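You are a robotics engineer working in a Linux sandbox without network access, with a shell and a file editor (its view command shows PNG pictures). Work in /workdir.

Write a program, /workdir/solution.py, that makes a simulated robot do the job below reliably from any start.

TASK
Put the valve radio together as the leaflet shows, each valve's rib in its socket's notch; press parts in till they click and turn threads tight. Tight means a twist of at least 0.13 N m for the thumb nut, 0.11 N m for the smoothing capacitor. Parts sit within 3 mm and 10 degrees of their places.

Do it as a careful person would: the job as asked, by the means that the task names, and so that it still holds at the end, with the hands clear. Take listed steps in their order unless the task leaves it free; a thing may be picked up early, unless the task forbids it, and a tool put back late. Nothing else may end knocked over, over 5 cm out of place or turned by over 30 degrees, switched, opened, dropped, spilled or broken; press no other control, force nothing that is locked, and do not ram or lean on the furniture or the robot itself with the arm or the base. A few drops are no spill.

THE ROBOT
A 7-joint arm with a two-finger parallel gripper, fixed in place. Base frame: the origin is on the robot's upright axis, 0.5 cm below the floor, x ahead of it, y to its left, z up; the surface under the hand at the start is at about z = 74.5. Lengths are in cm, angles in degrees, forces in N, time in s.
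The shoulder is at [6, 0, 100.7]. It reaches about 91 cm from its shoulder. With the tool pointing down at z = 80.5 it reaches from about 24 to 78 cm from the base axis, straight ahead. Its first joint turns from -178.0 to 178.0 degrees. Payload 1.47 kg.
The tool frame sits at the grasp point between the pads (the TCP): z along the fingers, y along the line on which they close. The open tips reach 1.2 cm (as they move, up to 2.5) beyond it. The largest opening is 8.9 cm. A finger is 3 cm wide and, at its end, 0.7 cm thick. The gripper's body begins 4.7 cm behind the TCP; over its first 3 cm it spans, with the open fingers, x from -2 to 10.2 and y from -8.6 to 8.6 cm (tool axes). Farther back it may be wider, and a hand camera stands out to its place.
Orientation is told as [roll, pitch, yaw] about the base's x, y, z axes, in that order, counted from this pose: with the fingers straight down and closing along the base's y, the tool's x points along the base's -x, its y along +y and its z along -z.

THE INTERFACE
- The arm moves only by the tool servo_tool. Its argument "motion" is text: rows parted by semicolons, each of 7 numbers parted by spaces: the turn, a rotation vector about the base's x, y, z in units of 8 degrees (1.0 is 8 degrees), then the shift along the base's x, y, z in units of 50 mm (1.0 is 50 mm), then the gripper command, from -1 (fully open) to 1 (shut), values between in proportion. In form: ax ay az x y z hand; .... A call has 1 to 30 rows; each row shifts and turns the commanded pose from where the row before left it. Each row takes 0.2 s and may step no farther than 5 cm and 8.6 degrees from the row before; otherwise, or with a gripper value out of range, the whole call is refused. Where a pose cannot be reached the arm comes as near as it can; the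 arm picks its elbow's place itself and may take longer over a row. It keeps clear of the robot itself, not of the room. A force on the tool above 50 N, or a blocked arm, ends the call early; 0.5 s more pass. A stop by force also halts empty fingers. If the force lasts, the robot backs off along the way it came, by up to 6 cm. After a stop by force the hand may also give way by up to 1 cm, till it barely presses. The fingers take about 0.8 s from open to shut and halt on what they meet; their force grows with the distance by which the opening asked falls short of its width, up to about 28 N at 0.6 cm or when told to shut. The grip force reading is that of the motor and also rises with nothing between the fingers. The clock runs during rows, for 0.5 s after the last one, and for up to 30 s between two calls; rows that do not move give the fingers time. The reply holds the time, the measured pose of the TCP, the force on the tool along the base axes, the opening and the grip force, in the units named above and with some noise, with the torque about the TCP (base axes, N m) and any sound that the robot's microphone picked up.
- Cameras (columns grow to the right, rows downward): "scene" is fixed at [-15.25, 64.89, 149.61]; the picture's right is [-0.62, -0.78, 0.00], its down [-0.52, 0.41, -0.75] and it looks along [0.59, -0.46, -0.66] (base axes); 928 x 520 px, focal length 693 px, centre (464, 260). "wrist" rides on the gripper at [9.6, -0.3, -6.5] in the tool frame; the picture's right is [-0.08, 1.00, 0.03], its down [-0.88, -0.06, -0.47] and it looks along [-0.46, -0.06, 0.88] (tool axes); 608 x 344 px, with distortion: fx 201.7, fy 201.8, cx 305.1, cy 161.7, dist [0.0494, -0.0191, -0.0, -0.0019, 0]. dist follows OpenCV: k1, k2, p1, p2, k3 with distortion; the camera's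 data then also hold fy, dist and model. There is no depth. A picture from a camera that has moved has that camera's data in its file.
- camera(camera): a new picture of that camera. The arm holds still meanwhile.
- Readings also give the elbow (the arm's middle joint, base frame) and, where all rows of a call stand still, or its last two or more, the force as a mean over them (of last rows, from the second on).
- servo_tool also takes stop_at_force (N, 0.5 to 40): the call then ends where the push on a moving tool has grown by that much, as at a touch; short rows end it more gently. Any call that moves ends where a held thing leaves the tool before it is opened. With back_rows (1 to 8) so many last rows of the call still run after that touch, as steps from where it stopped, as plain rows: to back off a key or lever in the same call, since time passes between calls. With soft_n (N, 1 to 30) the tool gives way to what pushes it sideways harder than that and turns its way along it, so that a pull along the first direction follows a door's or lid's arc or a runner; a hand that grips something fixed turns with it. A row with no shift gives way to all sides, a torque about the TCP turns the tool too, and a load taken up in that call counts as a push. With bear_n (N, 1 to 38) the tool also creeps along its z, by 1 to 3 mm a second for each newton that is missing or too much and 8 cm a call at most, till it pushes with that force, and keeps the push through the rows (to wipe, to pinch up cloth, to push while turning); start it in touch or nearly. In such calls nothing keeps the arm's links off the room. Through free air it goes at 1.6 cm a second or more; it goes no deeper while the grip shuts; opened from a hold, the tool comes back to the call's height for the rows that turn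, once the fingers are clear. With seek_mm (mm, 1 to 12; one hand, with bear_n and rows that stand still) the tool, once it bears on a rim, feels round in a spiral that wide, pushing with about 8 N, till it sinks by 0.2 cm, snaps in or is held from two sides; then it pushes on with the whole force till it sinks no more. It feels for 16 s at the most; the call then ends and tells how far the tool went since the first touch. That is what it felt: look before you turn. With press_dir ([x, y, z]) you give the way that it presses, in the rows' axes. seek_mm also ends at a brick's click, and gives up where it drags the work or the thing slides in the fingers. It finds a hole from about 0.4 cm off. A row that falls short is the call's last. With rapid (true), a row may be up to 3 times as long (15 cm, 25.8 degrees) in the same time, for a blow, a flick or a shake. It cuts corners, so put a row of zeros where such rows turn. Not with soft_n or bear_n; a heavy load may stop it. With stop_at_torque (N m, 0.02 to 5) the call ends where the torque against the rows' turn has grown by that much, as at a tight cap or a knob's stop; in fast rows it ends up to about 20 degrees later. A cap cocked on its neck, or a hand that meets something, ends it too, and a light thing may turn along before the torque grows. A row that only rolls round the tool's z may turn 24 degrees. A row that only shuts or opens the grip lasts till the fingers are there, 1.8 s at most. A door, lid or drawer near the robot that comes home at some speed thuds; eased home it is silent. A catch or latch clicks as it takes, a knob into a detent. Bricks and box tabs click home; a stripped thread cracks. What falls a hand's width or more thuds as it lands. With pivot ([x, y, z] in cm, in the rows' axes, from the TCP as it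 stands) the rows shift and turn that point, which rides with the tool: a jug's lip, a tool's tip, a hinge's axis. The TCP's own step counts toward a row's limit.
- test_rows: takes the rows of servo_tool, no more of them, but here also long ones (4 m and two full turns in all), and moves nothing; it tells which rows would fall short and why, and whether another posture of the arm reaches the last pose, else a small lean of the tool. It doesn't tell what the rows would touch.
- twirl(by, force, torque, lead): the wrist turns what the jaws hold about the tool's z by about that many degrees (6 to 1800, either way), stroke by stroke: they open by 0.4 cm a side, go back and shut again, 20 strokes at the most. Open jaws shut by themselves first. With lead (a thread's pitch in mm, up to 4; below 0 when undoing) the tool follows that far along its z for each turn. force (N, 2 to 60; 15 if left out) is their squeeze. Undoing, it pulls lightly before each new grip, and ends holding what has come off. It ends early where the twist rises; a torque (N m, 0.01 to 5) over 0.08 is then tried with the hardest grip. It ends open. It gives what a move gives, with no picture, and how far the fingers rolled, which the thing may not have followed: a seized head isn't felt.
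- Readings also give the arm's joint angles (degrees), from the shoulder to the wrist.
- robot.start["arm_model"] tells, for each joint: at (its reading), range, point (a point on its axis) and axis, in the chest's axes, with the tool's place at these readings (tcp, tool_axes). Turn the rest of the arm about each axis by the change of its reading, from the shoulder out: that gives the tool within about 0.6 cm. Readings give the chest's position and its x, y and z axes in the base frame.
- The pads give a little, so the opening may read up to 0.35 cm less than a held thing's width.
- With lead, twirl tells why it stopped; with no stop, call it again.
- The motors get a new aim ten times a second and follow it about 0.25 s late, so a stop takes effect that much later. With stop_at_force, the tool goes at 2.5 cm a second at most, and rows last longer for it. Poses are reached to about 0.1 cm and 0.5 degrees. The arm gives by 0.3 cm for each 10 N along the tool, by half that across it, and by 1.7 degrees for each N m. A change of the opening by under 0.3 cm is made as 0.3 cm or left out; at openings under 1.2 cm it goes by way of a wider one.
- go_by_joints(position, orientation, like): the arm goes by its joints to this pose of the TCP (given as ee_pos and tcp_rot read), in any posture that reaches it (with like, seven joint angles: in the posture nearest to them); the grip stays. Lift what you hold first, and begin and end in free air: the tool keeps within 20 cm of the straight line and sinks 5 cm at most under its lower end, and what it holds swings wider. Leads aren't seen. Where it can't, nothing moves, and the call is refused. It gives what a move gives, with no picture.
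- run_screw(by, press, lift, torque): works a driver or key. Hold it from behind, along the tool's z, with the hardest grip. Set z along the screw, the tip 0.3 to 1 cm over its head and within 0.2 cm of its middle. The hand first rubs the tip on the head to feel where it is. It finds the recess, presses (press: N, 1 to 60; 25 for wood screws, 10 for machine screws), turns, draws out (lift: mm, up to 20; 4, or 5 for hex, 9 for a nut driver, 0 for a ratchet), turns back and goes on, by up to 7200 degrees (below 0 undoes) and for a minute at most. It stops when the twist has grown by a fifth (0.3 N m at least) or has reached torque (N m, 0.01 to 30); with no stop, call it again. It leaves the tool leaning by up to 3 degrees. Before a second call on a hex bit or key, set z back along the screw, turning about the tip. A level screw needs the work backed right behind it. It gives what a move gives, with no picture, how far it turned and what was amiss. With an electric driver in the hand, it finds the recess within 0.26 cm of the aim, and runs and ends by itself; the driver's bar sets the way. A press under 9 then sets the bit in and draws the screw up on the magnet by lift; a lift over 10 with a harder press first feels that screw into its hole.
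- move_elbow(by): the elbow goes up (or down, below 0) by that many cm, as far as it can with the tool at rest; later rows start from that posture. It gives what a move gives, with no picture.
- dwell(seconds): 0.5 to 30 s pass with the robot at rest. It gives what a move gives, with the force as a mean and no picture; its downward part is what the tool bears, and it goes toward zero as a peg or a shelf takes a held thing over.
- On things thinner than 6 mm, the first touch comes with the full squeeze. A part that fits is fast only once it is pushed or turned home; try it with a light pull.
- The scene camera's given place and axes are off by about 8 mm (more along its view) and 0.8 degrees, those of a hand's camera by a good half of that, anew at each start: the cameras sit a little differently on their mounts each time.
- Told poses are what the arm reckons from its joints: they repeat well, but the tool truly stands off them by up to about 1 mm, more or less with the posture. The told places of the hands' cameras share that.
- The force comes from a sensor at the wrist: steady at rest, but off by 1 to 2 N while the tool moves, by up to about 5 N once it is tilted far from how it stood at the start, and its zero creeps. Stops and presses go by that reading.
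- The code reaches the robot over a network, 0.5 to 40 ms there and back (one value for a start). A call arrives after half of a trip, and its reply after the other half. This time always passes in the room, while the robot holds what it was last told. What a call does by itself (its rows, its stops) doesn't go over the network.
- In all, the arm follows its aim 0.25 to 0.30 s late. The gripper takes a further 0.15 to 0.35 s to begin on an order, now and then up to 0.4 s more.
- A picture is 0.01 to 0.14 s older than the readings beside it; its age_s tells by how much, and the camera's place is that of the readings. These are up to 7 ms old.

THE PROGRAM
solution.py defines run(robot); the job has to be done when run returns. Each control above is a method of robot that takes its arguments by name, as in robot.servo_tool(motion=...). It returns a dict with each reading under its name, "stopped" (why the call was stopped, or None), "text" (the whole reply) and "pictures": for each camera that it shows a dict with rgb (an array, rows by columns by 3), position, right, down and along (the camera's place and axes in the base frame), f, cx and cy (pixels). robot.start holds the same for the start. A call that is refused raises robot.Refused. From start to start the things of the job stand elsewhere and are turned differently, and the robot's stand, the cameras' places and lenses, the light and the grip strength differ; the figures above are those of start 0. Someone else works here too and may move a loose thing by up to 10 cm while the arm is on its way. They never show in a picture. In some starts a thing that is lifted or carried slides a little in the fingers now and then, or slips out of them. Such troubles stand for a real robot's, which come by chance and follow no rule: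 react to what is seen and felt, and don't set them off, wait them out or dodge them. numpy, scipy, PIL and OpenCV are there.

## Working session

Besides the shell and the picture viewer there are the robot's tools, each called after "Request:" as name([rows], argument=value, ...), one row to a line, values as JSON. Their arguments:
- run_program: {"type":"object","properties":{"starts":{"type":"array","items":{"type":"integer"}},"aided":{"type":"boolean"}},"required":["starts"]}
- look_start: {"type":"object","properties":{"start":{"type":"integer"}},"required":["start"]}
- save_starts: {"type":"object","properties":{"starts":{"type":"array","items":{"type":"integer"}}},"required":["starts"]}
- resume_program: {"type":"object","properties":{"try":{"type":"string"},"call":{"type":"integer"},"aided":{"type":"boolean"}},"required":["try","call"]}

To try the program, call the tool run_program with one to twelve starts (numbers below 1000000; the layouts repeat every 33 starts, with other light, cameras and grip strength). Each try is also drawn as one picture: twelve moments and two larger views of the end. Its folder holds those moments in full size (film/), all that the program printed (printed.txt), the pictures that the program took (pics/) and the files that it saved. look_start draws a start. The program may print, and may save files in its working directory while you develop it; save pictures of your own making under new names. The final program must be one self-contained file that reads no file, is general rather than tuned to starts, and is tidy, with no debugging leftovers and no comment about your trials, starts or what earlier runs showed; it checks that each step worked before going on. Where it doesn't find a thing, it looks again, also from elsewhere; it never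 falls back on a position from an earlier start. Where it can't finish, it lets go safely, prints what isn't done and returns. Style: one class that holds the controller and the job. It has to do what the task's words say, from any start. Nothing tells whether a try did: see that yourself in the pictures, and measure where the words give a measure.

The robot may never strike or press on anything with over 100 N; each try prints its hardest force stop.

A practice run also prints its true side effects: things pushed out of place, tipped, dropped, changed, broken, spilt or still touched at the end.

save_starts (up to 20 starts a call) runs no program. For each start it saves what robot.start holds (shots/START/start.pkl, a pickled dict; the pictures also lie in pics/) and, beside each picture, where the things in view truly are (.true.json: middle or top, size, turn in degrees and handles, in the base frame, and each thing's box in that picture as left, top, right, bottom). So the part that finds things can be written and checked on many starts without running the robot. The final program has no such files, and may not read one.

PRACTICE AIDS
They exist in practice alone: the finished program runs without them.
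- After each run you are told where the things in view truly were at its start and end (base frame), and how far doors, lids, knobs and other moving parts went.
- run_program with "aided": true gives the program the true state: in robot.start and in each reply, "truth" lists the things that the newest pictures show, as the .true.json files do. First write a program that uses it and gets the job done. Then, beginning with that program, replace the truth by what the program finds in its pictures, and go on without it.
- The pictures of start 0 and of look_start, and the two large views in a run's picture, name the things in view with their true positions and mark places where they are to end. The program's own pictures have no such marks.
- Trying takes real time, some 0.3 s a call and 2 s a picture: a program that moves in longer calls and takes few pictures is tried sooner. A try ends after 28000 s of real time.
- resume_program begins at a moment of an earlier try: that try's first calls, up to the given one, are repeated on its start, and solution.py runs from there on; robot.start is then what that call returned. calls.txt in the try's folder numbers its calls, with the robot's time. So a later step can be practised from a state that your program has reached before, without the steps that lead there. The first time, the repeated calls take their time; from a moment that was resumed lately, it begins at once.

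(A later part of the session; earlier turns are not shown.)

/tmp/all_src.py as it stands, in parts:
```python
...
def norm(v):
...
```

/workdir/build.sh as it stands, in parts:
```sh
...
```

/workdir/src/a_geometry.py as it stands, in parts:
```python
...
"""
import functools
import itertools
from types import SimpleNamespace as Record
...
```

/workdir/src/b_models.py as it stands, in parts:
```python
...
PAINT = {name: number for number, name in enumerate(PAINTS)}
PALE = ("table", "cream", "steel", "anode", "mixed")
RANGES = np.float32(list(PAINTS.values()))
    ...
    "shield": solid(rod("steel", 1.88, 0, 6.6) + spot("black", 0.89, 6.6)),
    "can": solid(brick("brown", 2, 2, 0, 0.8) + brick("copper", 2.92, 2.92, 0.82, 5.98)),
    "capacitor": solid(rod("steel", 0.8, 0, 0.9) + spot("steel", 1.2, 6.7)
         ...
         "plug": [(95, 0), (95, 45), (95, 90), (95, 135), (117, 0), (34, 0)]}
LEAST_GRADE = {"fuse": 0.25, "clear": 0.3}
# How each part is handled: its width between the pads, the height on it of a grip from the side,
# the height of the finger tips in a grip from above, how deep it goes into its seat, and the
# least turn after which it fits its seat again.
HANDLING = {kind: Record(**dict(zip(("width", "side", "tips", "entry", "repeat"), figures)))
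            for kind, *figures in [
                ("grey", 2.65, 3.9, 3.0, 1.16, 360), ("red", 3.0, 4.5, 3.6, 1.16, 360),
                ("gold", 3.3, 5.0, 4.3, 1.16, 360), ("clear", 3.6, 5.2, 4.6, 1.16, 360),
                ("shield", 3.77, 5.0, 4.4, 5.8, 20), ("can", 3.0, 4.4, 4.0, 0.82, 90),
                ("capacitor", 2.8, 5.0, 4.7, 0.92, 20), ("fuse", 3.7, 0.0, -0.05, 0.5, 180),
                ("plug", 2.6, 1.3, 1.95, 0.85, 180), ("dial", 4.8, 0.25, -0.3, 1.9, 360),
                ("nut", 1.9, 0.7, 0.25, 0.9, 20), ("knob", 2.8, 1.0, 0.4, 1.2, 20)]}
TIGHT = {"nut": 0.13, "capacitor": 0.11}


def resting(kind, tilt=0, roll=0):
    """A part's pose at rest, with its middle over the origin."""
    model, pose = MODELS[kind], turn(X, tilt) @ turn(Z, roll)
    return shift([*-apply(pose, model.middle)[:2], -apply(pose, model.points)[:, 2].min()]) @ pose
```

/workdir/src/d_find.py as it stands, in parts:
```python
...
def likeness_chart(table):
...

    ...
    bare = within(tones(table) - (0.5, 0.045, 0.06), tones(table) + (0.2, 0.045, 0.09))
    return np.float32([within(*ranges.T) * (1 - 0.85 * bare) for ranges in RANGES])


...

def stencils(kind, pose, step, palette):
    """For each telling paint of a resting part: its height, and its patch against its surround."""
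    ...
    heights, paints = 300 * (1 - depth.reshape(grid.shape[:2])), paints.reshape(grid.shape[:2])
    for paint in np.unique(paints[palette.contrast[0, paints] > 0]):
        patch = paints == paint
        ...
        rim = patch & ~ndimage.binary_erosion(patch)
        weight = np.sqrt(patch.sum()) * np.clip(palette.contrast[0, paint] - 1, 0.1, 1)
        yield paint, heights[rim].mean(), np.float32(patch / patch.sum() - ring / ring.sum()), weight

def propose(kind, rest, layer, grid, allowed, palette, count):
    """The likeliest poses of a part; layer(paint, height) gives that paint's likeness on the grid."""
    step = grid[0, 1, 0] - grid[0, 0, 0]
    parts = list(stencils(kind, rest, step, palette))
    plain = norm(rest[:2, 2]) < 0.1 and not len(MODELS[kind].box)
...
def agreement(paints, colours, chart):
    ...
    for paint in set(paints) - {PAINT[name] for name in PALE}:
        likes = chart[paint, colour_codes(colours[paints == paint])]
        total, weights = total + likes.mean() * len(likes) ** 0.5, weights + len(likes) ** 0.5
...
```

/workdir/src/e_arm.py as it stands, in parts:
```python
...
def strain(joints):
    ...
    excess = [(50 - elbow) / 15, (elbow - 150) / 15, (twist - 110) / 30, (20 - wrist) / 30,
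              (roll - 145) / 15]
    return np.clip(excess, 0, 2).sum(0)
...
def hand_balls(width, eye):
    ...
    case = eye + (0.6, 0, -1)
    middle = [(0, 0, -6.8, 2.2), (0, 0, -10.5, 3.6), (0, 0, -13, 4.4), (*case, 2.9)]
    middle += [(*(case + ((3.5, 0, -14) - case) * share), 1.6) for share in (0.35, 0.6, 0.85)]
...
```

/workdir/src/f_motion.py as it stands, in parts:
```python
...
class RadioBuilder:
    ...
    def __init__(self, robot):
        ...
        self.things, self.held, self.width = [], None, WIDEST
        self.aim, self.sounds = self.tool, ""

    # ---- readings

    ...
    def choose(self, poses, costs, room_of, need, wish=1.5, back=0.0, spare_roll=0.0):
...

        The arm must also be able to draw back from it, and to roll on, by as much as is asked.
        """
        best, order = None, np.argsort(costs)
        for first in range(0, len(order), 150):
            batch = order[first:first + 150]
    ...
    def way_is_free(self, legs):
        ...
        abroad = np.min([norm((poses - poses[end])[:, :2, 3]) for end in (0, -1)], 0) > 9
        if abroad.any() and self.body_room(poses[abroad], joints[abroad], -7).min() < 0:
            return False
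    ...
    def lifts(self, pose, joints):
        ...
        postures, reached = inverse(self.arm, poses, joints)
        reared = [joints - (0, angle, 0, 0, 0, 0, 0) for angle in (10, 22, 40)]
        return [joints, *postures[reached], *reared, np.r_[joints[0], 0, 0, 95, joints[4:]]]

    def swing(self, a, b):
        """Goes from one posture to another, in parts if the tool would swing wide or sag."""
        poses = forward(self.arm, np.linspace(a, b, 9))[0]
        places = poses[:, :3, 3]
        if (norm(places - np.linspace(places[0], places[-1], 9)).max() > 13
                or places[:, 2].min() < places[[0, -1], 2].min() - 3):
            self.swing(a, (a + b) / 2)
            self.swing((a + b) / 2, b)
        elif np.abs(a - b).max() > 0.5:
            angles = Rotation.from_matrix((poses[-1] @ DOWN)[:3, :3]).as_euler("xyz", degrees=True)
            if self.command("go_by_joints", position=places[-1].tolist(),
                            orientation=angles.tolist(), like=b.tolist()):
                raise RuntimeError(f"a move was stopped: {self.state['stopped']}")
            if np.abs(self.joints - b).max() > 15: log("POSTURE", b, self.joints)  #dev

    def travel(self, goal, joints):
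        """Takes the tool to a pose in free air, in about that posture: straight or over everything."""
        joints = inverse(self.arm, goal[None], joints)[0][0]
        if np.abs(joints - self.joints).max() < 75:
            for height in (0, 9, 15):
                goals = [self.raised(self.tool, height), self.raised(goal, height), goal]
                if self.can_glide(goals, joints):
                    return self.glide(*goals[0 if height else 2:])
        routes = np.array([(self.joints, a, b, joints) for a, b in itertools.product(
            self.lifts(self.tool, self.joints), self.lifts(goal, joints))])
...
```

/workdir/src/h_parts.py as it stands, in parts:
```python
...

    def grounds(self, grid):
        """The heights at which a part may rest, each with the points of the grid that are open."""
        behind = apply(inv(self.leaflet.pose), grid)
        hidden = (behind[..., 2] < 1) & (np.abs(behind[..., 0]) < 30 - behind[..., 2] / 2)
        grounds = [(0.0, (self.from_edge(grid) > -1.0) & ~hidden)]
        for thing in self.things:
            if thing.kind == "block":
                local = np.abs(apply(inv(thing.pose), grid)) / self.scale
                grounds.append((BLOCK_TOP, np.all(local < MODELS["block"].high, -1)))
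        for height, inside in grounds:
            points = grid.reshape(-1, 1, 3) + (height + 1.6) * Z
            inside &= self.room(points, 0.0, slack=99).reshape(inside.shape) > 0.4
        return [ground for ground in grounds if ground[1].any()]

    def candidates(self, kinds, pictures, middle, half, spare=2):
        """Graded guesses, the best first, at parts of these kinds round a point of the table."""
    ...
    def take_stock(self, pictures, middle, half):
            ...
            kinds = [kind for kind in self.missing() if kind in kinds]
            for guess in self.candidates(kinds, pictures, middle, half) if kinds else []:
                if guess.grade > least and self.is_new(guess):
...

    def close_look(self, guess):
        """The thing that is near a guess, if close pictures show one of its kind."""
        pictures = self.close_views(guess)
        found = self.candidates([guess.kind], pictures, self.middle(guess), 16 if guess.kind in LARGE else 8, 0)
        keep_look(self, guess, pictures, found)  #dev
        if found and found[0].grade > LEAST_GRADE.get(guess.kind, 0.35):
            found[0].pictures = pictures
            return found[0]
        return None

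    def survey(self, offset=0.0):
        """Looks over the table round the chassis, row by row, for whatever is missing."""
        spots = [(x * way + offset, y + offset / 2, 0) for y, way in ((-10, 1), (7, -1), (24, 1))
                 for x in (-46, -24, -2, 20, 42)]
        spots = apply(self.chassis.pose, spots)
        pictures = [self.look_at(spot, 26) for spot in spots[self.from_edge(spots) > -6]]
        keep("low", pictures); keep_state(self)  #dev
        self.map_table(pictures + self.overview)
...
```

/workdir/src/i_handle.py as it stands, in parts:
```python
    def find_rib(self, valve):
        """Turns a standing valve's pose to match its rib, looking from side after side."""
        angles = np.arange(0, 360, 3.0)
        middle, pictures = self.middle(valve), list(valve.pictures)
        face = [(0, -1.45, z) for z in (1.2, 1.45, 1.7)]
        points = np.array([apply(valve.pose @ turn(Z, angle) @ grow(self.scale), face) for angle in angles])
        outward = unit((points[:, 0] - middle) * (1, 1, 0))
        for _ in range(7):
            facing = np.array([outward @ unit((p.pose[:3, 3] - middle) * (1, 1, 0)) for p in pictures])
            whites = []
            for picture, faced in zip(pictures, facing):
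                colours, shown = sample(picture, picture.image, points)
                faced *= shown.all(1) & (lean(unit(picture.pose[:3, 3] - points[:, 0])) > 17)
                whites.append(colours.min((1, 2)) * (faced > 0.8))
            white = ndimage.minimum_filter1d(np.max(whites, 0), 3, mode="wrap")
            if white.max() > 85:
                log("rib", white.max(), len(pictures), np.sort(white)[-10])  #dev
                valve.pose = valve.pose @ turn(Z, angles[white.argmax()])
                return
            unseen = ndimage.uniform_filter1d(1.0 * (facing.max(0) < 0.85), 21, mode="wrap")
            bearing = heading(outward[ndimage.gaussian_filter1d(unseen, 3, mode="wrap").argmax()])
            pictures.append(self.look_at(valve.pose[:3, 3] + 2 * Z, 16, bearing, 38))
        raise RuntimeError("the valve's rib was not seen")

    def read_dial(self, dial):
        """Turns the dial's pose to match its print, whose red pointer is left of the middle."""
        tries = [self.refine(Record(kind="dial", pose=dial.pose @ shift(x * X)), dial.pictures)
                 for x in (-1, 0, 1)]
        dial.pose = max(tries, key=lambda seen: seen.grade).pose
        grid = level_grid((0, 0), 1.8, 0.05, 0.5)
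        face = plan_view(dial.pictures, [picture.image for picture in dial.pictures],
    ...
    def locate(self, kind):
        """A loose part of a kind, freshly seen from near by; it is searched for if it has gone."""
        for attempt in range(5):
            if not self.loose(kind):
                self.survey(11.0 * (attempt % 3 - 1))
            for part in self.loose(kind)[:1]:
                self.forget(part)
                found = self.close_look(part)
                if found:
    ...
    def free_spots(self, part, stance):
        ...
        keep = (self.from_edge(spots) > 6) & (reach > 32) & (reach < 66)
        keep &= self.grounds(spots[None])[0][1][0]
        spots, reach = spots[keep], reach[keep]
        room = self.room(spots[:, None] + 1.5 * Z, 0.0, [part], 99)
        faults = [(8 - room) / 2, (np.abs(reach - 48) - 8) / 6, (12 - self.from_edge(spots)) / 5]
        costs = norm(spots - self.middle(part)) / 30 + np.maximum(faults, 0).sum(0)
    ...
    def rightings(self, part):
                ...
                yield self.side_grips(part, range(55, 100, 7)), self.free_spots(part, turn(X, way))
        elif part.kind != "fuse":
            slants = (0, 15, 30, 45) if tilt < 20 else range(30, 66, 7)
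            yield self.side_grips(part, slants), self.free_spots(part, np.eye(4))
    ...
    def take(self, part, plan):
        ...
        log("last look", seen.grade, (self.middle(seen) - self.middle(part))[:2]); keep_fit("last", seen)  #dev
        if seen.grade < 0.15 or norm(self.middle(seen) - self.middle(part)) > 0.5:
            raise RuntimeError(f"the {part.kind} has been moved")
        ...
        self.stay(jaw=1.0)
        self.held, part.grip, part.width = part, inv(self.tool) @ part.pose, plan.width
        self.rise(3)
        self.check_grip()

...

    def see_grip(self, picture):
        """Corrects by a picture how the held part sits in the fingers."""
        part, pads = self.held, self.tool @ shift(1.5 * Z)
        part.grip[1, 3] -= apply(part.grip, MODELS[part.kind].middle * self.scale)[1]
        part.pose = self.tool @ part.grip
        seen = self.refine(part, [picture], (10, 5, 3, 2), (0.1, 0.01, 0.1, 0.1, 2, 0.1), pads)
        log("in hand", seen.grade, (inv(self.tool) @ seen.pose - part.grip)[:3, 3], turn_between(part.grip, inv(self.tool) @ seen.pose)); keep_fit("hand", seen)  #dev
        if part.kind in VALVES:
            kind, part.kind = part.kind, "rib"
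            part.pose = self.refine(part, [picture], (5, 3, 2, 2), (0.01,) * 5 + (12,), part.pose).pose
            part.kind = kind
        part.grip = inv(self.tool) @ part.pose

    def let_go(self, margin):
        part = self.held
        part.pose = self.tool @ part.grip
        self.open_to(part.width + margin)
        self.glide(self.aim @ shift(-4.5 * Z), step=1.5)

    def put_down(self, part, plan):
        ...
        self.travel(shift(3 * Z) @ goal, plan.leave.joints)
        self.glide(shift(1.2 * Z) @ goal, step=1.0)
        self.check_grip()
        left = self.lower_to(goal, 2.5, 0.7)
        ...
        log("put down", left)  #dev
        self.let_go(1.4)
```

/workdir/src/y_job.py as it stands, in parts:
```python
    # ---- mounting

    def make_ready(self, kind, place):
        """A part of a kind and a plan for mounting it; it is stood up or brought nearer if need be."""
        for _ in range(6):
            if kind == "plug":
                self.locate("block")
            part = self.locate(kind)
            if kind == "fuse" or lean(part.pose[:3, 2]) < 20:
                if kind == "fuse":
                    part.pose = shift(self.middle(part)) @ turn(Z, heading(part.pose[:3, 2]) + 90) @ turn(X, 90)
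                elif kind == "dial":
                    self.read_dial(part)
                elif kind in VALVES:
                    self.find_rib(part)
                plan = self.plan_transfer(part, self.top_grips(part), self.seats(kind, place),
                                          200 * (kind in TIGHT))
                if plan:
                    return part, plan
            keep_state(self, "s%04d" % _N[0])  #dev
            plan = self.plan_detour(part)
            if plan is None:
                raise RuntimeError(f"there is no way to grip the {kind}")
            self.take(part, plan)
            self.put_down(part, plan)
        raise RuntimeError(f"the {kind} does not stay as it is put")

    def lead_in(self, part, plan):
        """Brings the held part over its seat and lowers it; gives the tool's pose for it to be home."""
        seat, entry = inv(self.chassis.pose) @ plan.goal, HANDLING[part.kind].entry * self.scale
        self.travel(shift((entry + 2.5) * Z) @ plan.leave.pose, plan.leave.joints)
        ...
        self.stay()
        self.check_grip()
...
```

```bash
cd /workdir && cp -r src src_old1 && cat > /tmp/e.py <<'E'
exec(open('/workdir/dev/ed.py').read())
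# --- models
rep('''PALE = ("table", "cream", "steel", "anode", "mixed")''','''PALE = ("table", "white", "cream", "steel", "anode", "mixed")''')
rep('''brick("copper", 2.92, 2.92, 0.82, 5.98)),''','''brick("copper", 2.94, 2.94, 0.82, 6.03)
                 + spot("mixed", 0.42, 6.03)),''')
rep('''LEAST_GRADE = {"fuse": 0.25, "clear": 0.3}''','''FALLEN = {"shield": [(90, 0)], "nut": [(90, 0)], "knob": [(90, 0)], "can": [(180, 0)]}
LEAST_GRADE = {"fuse": 0.22, "clear": 0.3}''')
s=open('/workdir/src/b_models.py').read()
a=s.index('# How each part is handled'); z=s.index('TIGHT = ')
s=s[:a]+'''# How each part is handled: its width between the pads, the height on it of a grip from the side,
# the height of the finger tips in a grip from above, how deep it goes into its seat, how much of
# that may be left for pressing or turning, and the least turn after which it fits its seat again.
Form = collections.namedtuple("Form", "width side tips entry firm repeat")
HANDLING = {
    "grey": Form(2.65, 3.9, 3.0, 1.16, 0.6, 360),
    "red": Form(3.0, 4.5, 3.6, 1.16, 0.6, 360),
    "gold": Form(3.3, 5.0, 4.3, 1.16, 0.6, 360),
    "clear": Form(3.6, 5.2, 4.6, 1.16, 0.6, 360),
    "shield": Form(3.77, 5.0, 4.4, 5.8, 0.6, 20),
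    "can": Form(3.0, 4.4, 4.0, 0.82, 0.4, 90),
    "capacitor": Form(2.8, 5.0, 4.7, 0.92, 0.85, 20),
    "fuse": Form(3.7, 0.0, -0.05, 0.6, 0.8, 180),
    "plug": Form(2.6, 1.3, 1.95, 0.85, 0.55, 180),
    "dial": Form(4.8, 0.25, -0.3, 1.9, 0.6, 360),
    "nut": Form(1.87, 0.7, 0.25, 0.9, 0.65, 20),
    "knob": Form(2.8, 1.0, 0.4, 1.2, 0.65, 20),
}
'''+s[z:]
open('/workdir/src/b_models.py','w').write(s)
rep('import functools\n','import collections\nimport functools\n')
# --- likeness by ground
rep('''    return np.float32([within(*ranges.T) * (1 - 0.85 * bare) for ranges in RANGES])
''','''    return np.float32([bare] + [within(*ranges.T) for ranges in RANGES[1:]])


def likeness(chart, paint, codes, ground=PAINT["table"]):
    return chart[paint, codes] * (1 - 0.85 * chart[ground, codes])
''')
rep('def stencils(kind, pose, step, palette):','def stencils(kind, pose, step, contrast):')
rep('paints[palette.contrast[0, paints] > 0]','paints[(contrast[paints] > 0) & (paints > 0)]')
rep('np.clip(palette.contrast[0, paint] - 1, 0.1, 1)','np.clip(contrast[paint] - 1, 0.1, 1)')
rep('def propose(kind, rest, layer, grid, allowed, palette, count):','def propose(kind, rest, layer, grid, allowed, contrast, count):')
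rep('list(stencils(kind, rest, step, palette))','list(stencils(kind, rest, step, contrast))')
rep('likes = chart[paint, colour_codes(colours[paints == paint])]','likes = likeness(chart, paint, colour_codes(colours[paints == paint]))')
fn('grounds','''
    def grounds(self, grid):
        """What a part may rest on: paint, height, and the points of the grid that are open."""
        behind = apply(inv(self.leaflet.pose), grid)
        hidden = (behind[..., 2] < 1) & (np.abs(behind[..., 0]) < 25.5)
        grounds = [(PAINT["table"], 0.0, (self.from_edge(grid) > -1.0) & ~hidden)]
        for block in self.loose("block"):
            local = np.abs(apply(inv(block.pose), grid)) / self.scale
            grounds.append((PAINT["wood"], BLOCK_TOP, np.all(local < MODELS["block"].high, -1)))
        for _, height, inside in grounds:
            points = grid.reshape(-1, 1, 3) + (height + 1.6) * Z
            inside &= self.room(points, 0.0, slack=99).reshape(inside.shape) > 0.4
        return [ground for ground in grounds if ground[2].any()]
''')
fn('candidates','''
    def candidates(self, kinds, pictures, middle, half, spare=2, fallen=False):
        """Graded guesses, the best first, at parts of these kinds round a point of the table."""
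        grid = level_grid(middle, half, 0.3 if half > 9 else 0.2, self.table)
        codes = [colour_codes(picture.image) for picture in pictures]

        @functools.cache
        def layer(ground, paint, height):
            maps = [likeness(self.chart, paint, code, ground) for code in codes]
            return plan_view(pictures, maps, grid + height * Z, 2 if "dial" in kinds else 6)[0]

        found = []
        for kind, (ground, floor, allowed) in itertools.product(set(kinds), self.grounds(grid)):
            stances = [(0, 0)] * (kind != "fuse") + LYING.get(kind, [])
            for tilt, roll in stances + FALLEN.get(kind, []) * fallen:
                lift = {"dial": 1.27, "fuse": 0.4 * (floor > 0)}.get(kind, 0)
                lift -= 0.85 * (floor == BLOCK_TOP and tilt == 0 and kind in BLOCK_HOLES)
                rest = grow(self.scale) @ shift((floor + lift) * Z) @ resting(kind, tilt, roll)
                for score, pose in propose(kind, rest, functools.partial(layer, ground), grid,
                                           allowed, self.palette.contrast[ground],
                                           kinds.count(kind) + spare * (floor == 0)):
                    pose = pose @ grow(1 / self.scale)
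                    guess = self.refine(Record(kind=kind, pose=pose), pictures)
                    guess.rank = guess.grade * score
                    guess.score = score  #dev
                    found.append(guess)
        return sorted(found, key=lambda guess: -guess.rank)
''')
rep('self.candidates(kinds, pictures, middle, half) if kinds','self.candidates(kinds, pictures, middle, half, 2, least < 0.5) if kinds')
fn('close_look','''
    def close_look(self, guess):
        """The thing that is near a guess, if close pictures show one of its kind."""
        self.things.append(guess)
        pictures = self.close_views(guess)
        self.forget(guess)
        half = 16 if guess.kind in LARGE else 8
        found = self.candidates([guess.kind], pictures, self.middle(guess), half, 0, True)
        keep_look(self, guess, pictures, found)  #dev
        if found and found[0].grade > LEAST_GRADE.get(guess.kind, 0.35):
            found[0].pictures = pictures
            return found[0]
        return None
''')
rep('spots[self.from_edge(spots) > -6]]','spots[self.from_edge(spots) > -30]]')
# --- arm
rep('''              (roll - 145) / 15]''','''              (roll - 145) / 15, (-30 - joints[:, 1]) / 10]''')
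rep('''    middle = [(0, 0, -6.8, 2.2), (0, 0, -10.5, 3.6), (0, 0, -13, 4.4), (*case, 2.9)]''',
'''    half += [(-4.4, 0.8, z, 1.5) for z in (-8.8, -10.5, -12.2)] + [(0, 3.3, -6.6, 1.9)]
    middle = [(0, 0, -6.8, 2.2), (0, 0, -10.5, 3.6), (0, 0, -13, 4.4), (0, -5.3, -17, 1.3)]
    middle += [(*case, 2.9)]''')
rep('''        if abroad.any() and self.body_room(poses[abroad], joints[abroad], -7).min() < 0:''',
'''        slack = min(0.0, self.unknown_height - 7)
        if abroad.any() and self.body_room(poses[abroad], joints[abroad], slack).min() < 0:''')
rep('''        reared = [joints - (0, angle, 0, 0, 0, 0, 0) for angle in (10, 22, 40)]''',
'''        reared = [joints - (0, angle, 0, 0, 0, 0, 0) for angle in (10, 22, 40)
                  if joints[1] - angle > -40]''')
fn('glide','''
    def glide(self, *goals, step=4.0):
        """Moves in straight lines through free air."""
        if self.run_rows(self.rows_through(list(goals), step)):
            raise RuntimeError(f"a move was stopped: {self.state['stopped']}")
        if distance(goals[-1], self.tool) > 0.5 or norm(turn_between(goals[-1], self.tool)) > 3:
            raise RuntimeError("a move fell short")
''')
fn('swing','''
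    def swing(self, a, b):
        """Goes from one posture to another, in parts if the tool would swing wide or sag."""
        poses = forward(self.arm, np.linspace(a, b, int(norm(a - b) / 12) + 3))[0]
        places = poses[:, :3, 3]
        if np.abs(a - b).max() < 0.5:
            return
        if self.held:
            self.glide(*poses[1:])
        elif (norm(places - np.linspace(places[0], places[-1], len(places))).max() > 13
              or places[:, 2].min() < places[[0, -1], 2].min() - 3):
            self.swing(a, (a + b) / 2)
            self.swing((a + b) / 2, b)
        else:
            angles = Rotation.from_matrix((poses[-1] @ DOWN)[:3, :3]).as_euler("xyz", degrees=True)
            try:
                self.command("go_by_joints", position=places[-1].tolist(),
                             orientation=angles.tolist(), like=b.tolist())
            except RuntimeError:
                self.glide(*poses[1:])
            if self.state["stopped"]:
                raise RuntimeError(f"a move was stopped: {self.state['stopped']}")
        if np.abs(self.joints - b)[3:].max() > 15: log("POSTURE", b, self.joints)  #dev
''')
rep('''        self.aim, self.sounds = self.tool, ""
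''','''        self.aim, self.sounds = self.tool, ""
        self.setbacks, self.dice = 0, np.random.default_rng(0)
''')
rep('''        best, order = None, np.argsort(costs)
        for first in range(0, len(order), 150):''','''        costs = costs + 0.4 * self.setbacks * self.dice.random(len(costs))
        best, order = None, np.argsort(costs)
        for first in range(0, len(order), 150):''')
rep('''        The arm must also be able to draw back from it, and to roll on, by as much as is asked.
''','''        The arm must also be able to draw back from it, and to roll on, by as much as is asked.
        After setbacks the choice is varied, so that what failed is not simply done again.
''')
# --- handling
fn('find_rib','''
    def find_rib(self, valve):
        """Turns a standing valve's pose to match its rib; tells whether any side showed the rib."""
        angles = np.arange(0, 360, 3.0)
        middle, pictures = self.middle(valve), list(valve.pictures)
        face = np.array([(0, -1.45, z) for z in (1.2, 1.45, 1.7)]) * self.scale
        points = np.array([apply(valve.pose @ turn(Z, angle), face) for angle in angles])
        outward, tried = unit((points[:, 0] - middle) * (1, 1, 0)), np.zeros(len(angles), bool)
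        while True:
            whites = []
            for picture in pictures:
                colours, shown = sample(picture, picture.image, points)
                sight = unit(picture.pose[:3, 3] - points[:, 0])
                hidden = cast(self.around(picture, valve), apply(inv(picture.pose), points[:, 0]))[0] < 1
                facing = outward @ unit((picture.pose[:3, 3] - middle) * (1, 1, 0))
                facing *= shown.all(1) & ~hidden & (lean(sight) > 17)
                whites.append(colours.min((1, 2)) * (facing > 0.8))
                tried |= facing > 0.85
            white = ndimage.minimum_filter1d(np.max(whites, 0), 3, mode="wrap")
            if white.any() and white.max() > 1.5 * np.median(white[white > 0]) + 18:
                log("rib", white.max(), len(pictures), np.median(white[white > 0]), np.sort(white)[-10])  #dev
                valve.pose = valve.pose @ turn(Z, angles[white.argmax()])
                return True
            if tried.all():
                log("NO RIB", white.max(), len(pictures), (white > 0).mean())  #dev
                return False
            bearing = heading(outward[ndimage.gaussian_filter1d(1.0 - tried, 7, mode="wrap").argmax()])
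            tried |= np.abs(wrap(heading(outward) - bearing)) < 25
            pictures.append(self.look_at(valve.pose[:3, 3] + 2 * Z, 16, bearing, 38))
''')
rep('''                self.forget(part)
                found = self.close_look(part)''','''                found = self.close_look(part)''')
rep('keep &= self.grounds(spots[None])[0][1][0]','keep &= self.grounds(spots[None])[0][2][0]')
rep('''        faults = [(8 - room) / 2, (np.abs(reach - 48) - 8) / 6, (12 - self.from_edge(spots)) / 5]''',
'''        sheet = gap_to(MODELS["leaflet"], apply(inv(self.leaflet.pose), spots + 10 * Z), 0.0)
        faults = [(8 - room) / 2, (np.abs(reach - 48) - 8) / 6, (12 - self.from_edge(spots)) / 5,
                  (18 - sheet) / 5]''')
rep('''        elif part.kind != "fuse":
            slants''','''        elif tilt > 150:
            yield self.side_grips(part, range(115, 151, 7)), self.free_spots(part, turn(X, 90))
        elif part.kind != "fuse":
            slants''')
rep('''        if seen.grade < 0.15 or norm(self.middle(seen) - self.middle(part)) > 0.5:''',
'''        if seen.grade < 0.15 / (1 + self.setbacks) or distance(seen.pose, part.pose) > 0.6:''')
fn('see_grip','''
    def see_grip(self, picture):
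        """Corrects by a picture how the held part sits in the fingers, in which it may have slid."""
        part, pads = self.held, self.tool @ shift(1.5 * Z)
        part.pose = self.tool @ part.grip
        firm, slid = (self.refine(part, [picture], reaches, np.multiply((1, 0.02, 1, 0.2, 12, 0.2), play), pads)
                      for reaches, play in (((3, 2), 0.03), ((16, 10, 5, 3, 2), 0.4)))
        log("in hand", firm.grade, slid.grade, (inv(self.tool) @ slid.pose - part.grip)[:3, 3], turn_between(part.grip, inv(self.tool) @ slid.pose)); keep_fit("hand", slid)  #dev
        if slid.grade > max(1.3 * firm.grade, 0.3) and distance(slid.pose, part.pose) > 0.25:
            log("SLID")  #dev
            part.pose = slid.pose
        if part.kind in VALVES:
            kind, part.kind = part.kind, "rib"
            seen = self.refine(part, [picture], (5, 3, 2, 2), (0.01,) * 5 + (12,), part.pose)
            log("rib turn", seen.fit.support, turn_between(part.pose, seen.pose)); keep_fit("rib", seen)  #dev
            part.kind, part.pose = kind, seen.pose
        part.grip = inv(self.tool) @ part.pose
''')
rep('''        self.held, part.grip, part.width = part, inv(self.tool) @ part.pose, plan.width
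''','''        self.held, part.grip, part.width = part, inv(self.tool) @ part.pose, plan.width
        part.grip[1, 3] = inv(plan.grip)[1, 3]
''')
rep('''        self.glide(shift(1.2 * Z) @ goal, step=1.0)
        self.check_grip()''','''        self.glide(shift(1.6 * Z) @ goal, step=1.0)
        self.check_grip()''')
open('/workdir/src/y_job.py','w').write('''    # ---- mounting

    def make_ready(self, kind, place):
        """A part of a kind and a plan for mounting it; if need be it is stood up or moved first."""
        for _ in range(6):
            if kind == "plug":
                self.locate("block")
            part = self.locate(kind)
            ready = kind == "fuse" or lean(part.pose[:3, 2]) < 20
            if kind == "fuse":
                level = turn(Z, heading(part.pose[:3, 2]) + 90) @ turn(X, 90)
                part.pose = shift(self.middle(part)) @ level
            elif kind == "dial":
                self.read_dial(part)
            elif kind in VALVES and ready:
                ready = self.find_rib(part)
            plan = ready and self.plan_transfer(part, self.top_grips(part), self.seats(kind, place),
                                                150 * (kind in TIGHT))
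            if plan:
                return part, plan
            keep_state(self, "s%04d" % _N[0])  #dev
            plan = self.plan_detour(part)
            if plan is None:
                raise RuntimeError(f"there is no way to grip the {kind}")
            self.take(part, plan)
            self.put_down(part, plan)
        raise RuntimeError(f"the {kind} does not stay as it is put")

    def lead_in(self, part, seat):
        """Lowers the held part into its seat; if it rests on the rim, feels round and tries anew."""
        form = HANDLING[part.kind]
        for twist in (0, 0, 5, -5):
            goal = seat @ turn(Z, twist * (part.kind in VALVES))
            over = shift((form.entry + 1.5) * Z)
            self.glide(over @ self.chassis.pose @ goal @ inv(part.grip), step=1.0)
            self.stay()
            self.check_grip()
            picture = self.snap()
            self.see_grip(picture)
            self.fix_chassis(picture)
            home = self.chassis.pose @ goal @ inv(part.grip)
            self.glide(shift(-0.7 * Z) @ over @ home, step=0.4)
            left = self.lower_to(home, 4)
            log("LEFT", part.kind, left, "of", form.entry); self.snap()  #dev
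            if form.firm < left < form.entry + 0.6 and part.kind != "fuse":
                self.stay(3, bear_n=9, seek_mm=3)
                left = (self.tool - home)[2, 3]
                log("after seek", (self.tool - home)[:3, 3])  #dev
            self.check_grip()
            if left < form.firm or self.clicked:
                return
            self.rise(1.0)
        raise RuntimeError(f"the {part.kind} does not go into its seat")

    @property
    def clicked(self):
        return "snap" in self.sounds or "click" in self.sounds

    def press(self, forces):
        """Bears down harder and harder, while keeping the push straight, till there is a click."""
        start, moved = self.tool, np.zeros(3)
        for force in forces:
            if self.clicked or (start - self.tool)[2, 3] > 0.9:
                break
            step = ((start - self.tool)[:3, 3] + 0.015 * np.array(self.state["force"])) * (1, 1, 0)
            moved += step
            if force <= 38:
                self.run_rows([np.r_[0, 0, 0, step]] + [np.zeros(6)] * 3, bear_n=force)
            else:
                step[2] = -0.03 * np.clip(force - self.state["force"][2], 0, 8)
                self.run_rows([np.r_[0, 0, 0, step / 3]] * 3)
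            log("after bear", force, (self.tool - start)[:3, 3], np.array(self.state["force"]))  #dev
        self.run_rows([np.r_[0, 0, 0, -moved / 4]] * 4, bear_n=1.5)

    def push_on(self, part, forces):
        """Presses on a part with the shut fingers; gives how far above its place it then is."""
        top = apply(part.pose, MODELS[part.kind].points * self.scale)[:, 2].max()
        goal = shift(np.r_[self.middle(part)[:2], top + tip(0)] - self.tool[:3, 3]) @ self.tool
        self.glide(shift(2.5 * Z) @ goal, step=1.5)
        self.open_to(0.0)
        self.glide(shift(1.2 * Z) @ goal, step=1.0)
        left = self.lower_to(goal, 3)
        log("top at", left)  #dev
        if forces and -0.3 < left < HANDLING[part.kind].firm + 0.2:
            self.press(forces)
            left = (self.tool - goal)[2, 3]
        self.rise(3)
        return left

    def screw(self, part):
        """Starts the held part's thread under a light push, then turns it till it is tight."""
        self.run_rows([np.r_[-14 * Z, 0, 0, 0]] * 10, bear_n=5, stop_at_torque=0.15)
        self.held = None
        for _ in range(4):
            stopped = self.command("twirl", by=900, force=20, torque=TIGHT[part.kind] + 0.05, lead=2)
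            if "twist" in str(stopped):
                return True
        return False

    def mount(self, kind, place):
        part, plan = self.make_ready(kind, place)
        keep_state(self, "s%04d" % _N[0])  #dev
        seat = inv(self.chassis.pose) @ plan.goal
        self.take(part, plan)
        self.travel(shift((HANDLING[kind].entry + 3) * Z) @ plan.leave.pose, plan.leave.joints)
        self.sounds = ""
        self.lead_in(part, seat)
        tight = kind in TIGHT and self.screw(part)
        if kind not in (*TIGHT, "fuse", "dial"):
            self.press((8, 16) if kind == "shield" else (8, 16, 24))
        self.let_go(part, 0.9)
        part.seat, part.pose = seat, self.chassis.pose @ seat
        self.snap()  #dev
        pressed = kind not in (*TIGHT, "shield", "dial")
        left = self.push_on(part, (8, 16, 24, 31, 38, 38, 44) * (pressed and not self.clicked))
        log("DONE", kind, tight or self.clicked, left)  #dev

    def recover(self):
        """Gets clear after a step has gone wrong; what is still held is put down on the table."""
        part = self.held
        if part and self.state["opening"] < 0.6:
            self.forget(part)
            self.open_to(2.0)
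        self.run_rows(self.rows_through([shift(5 * Z) @ self.tool], 1.5))
        if self.held:
            spots = self.free_spots(part, np.eye(4) if part.kind != "fuse" else resting("fuse", 90))
            poses = spots.poses @ inv(part.grip)
            leave = self.choose(poses, spots.costs, functools.partial(self.grip_room, part, part.width + 1), -0.5)
            self.put_down(part, Record(goal=spots.poses[leave.index], goals=spots, leave=leave))
        elif part:
            self.look_round(self.tool[:3, 3])

    def build(self):
        self.find_chassis()
        self.survey()
        self.unknown_height = 0.0
        log("missing", self.missing())  #dev
        for kind, place in STEPS:
            for self.setbacks in range(4):
                try:
                    if self.setbacks:
                        self.recover()
                    self.mount(kind, place)
                    break
                except Exception as trouble:
                    import traceback; log("TROUBLE", trouble, [(f.name, f.lineno) for f in traceback.extract_tb(trouble.__traceback__)][1:])  #dev
                    keep_state(self, "t%04d" % _N[0])  #dev
                    if isinstance(trouble, LookupError): break
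            else:
                self.recover()


def run(robot):
    RadioBuilder(robot).build()
''')
rep('''    def let_go(self, margin):
        part = self.held
''','''    def let_go(self, part, margin):
''')
rep('self.let_go(1.4)','self.let_go(part, 1.4)')
rep('keep("low", pictures); keep_state(self)  #dev','if not offset: keep("low", pictures); keep_state(self)  #dev')
rep('''        for attempt in range(5):
            if not self.loose(kind):
                self.survey(11.0 * (attempt % 3 - 1))''','''        for offset in (-11, 11, -5):
            if not self.loose(kind):
                self.survey(offset)''')
E
python3 /tmp/e.py && ./build.sh && grep -ho "heard': '[^']*'" runs/012*/log.txt | sort | uniq -c; grep -ho "heard': \[[^]]*\]" runs/012*/log.txt | sort | uniq -c; cat dev/plans.py
```

```text
     13 heard': 'snap'
exec(open('/workdir/dev/lib.py').read())
ims=[];L=[]
for s,d in list(survey_dirs().items())[int(sys.argv[1]):int(sys.argv[2])]:
    b,P=load_run(d)
    u,v=np.meshgrid(np.arange(-62,62,0.15),np.arange(34,-24,-0.15))
    pts=apply(b.chassis.pose,np.stack([u,v,0*u+1.5],-1))
    ims.append(gam(plan_view(P['low'],[p.image for p in P['low']],pts,30)[0],1.0));L.append(s)
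mont(ims,2,labels=L)
```

```bash
cd /workdir && python3 dev/det.py 2>&1 | cut -c1-260
```

```text
1 missing [] bad [] looks can0.77 clear0.67 fuse0.26 26
0 missing [] bad [] looks clear0.75 knob0.56 fuse0.31 33
2 missing [] bad [('can', 0.7, 0.53)] looks dial0.49 grey0.69 can0.53 clear0.49 nut0.46 fuse0.28 knob0.31 37
3 missing [] bad [] looks clear0.7 shield0.46 knob0.49 plug0.5 can0.48 knob0.45 fuse0.3FALSE fuse0.29FALSE fuse0.24 46
4 missing [] bad [] looks clear0.67 fuse0.31 35
5 missing [] bad [] looks clear0.63 shield0.49 fuse0.31 knob0.46 32
6 missing [] bad [] looks shield0.68 clear0.62 nut0.43 nut0.37 fuse0.3 28
7 missing [] bad [] looks grey0.47 clear0.51 fuse0.32 grey0.4 29
8 missing [] bad [] looks grey0.63 shield0.65 clear0.65 shield0.61 nut0.44 fuse0.32 26
9 missing [] bad [] looks red0.8 clear0.71 nut0.44FALSE knob0.49 nut0.37FALSE nut0.48 fuse0.24 29
10 missing [] bad [] looks clear0.89 fuse0.31 23
11 missing [] bad [('dial', 1.1, 0.56)] looks red0.84 gold0.82 clear0.69 shield0.39 fuse0.26 29
12 missing [] bad [] looks clear0.67 fuse0.29 32
13 missing [] bad [] looks clear0.75 fuse0.33 34
14 missing [] bad [] looks gold0.86 clear0.7 nut0.47 fuse0.3 34
15 missing ['gold', 'shield', 'can'] bad [('can', 1.3, 0.1)] looks red0.77 clear0.66 knob0.7 nut0.49 fuse0.34 can0.12FALSE can0.1 shield0.12FALSE 44
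16 missing [] bad [] looks clear0.68 shield0.48 plug0.43 fuse0.32 41
17 missing [] bad [('shield', 0.4, 0.6), ('can', 1.8, 0.42)] looks shield0.63 clear0.67 shield0.6 can0.42 fuse0.33 knob0.48 31
19 missing [] bad [] looks dial0.42 shield0.49 shield0.38 knob0.5 clear0.47 fuse0.28 33
20 missing [] bad [] looks clear0.6 shield0.5 fuse0.31 32
```

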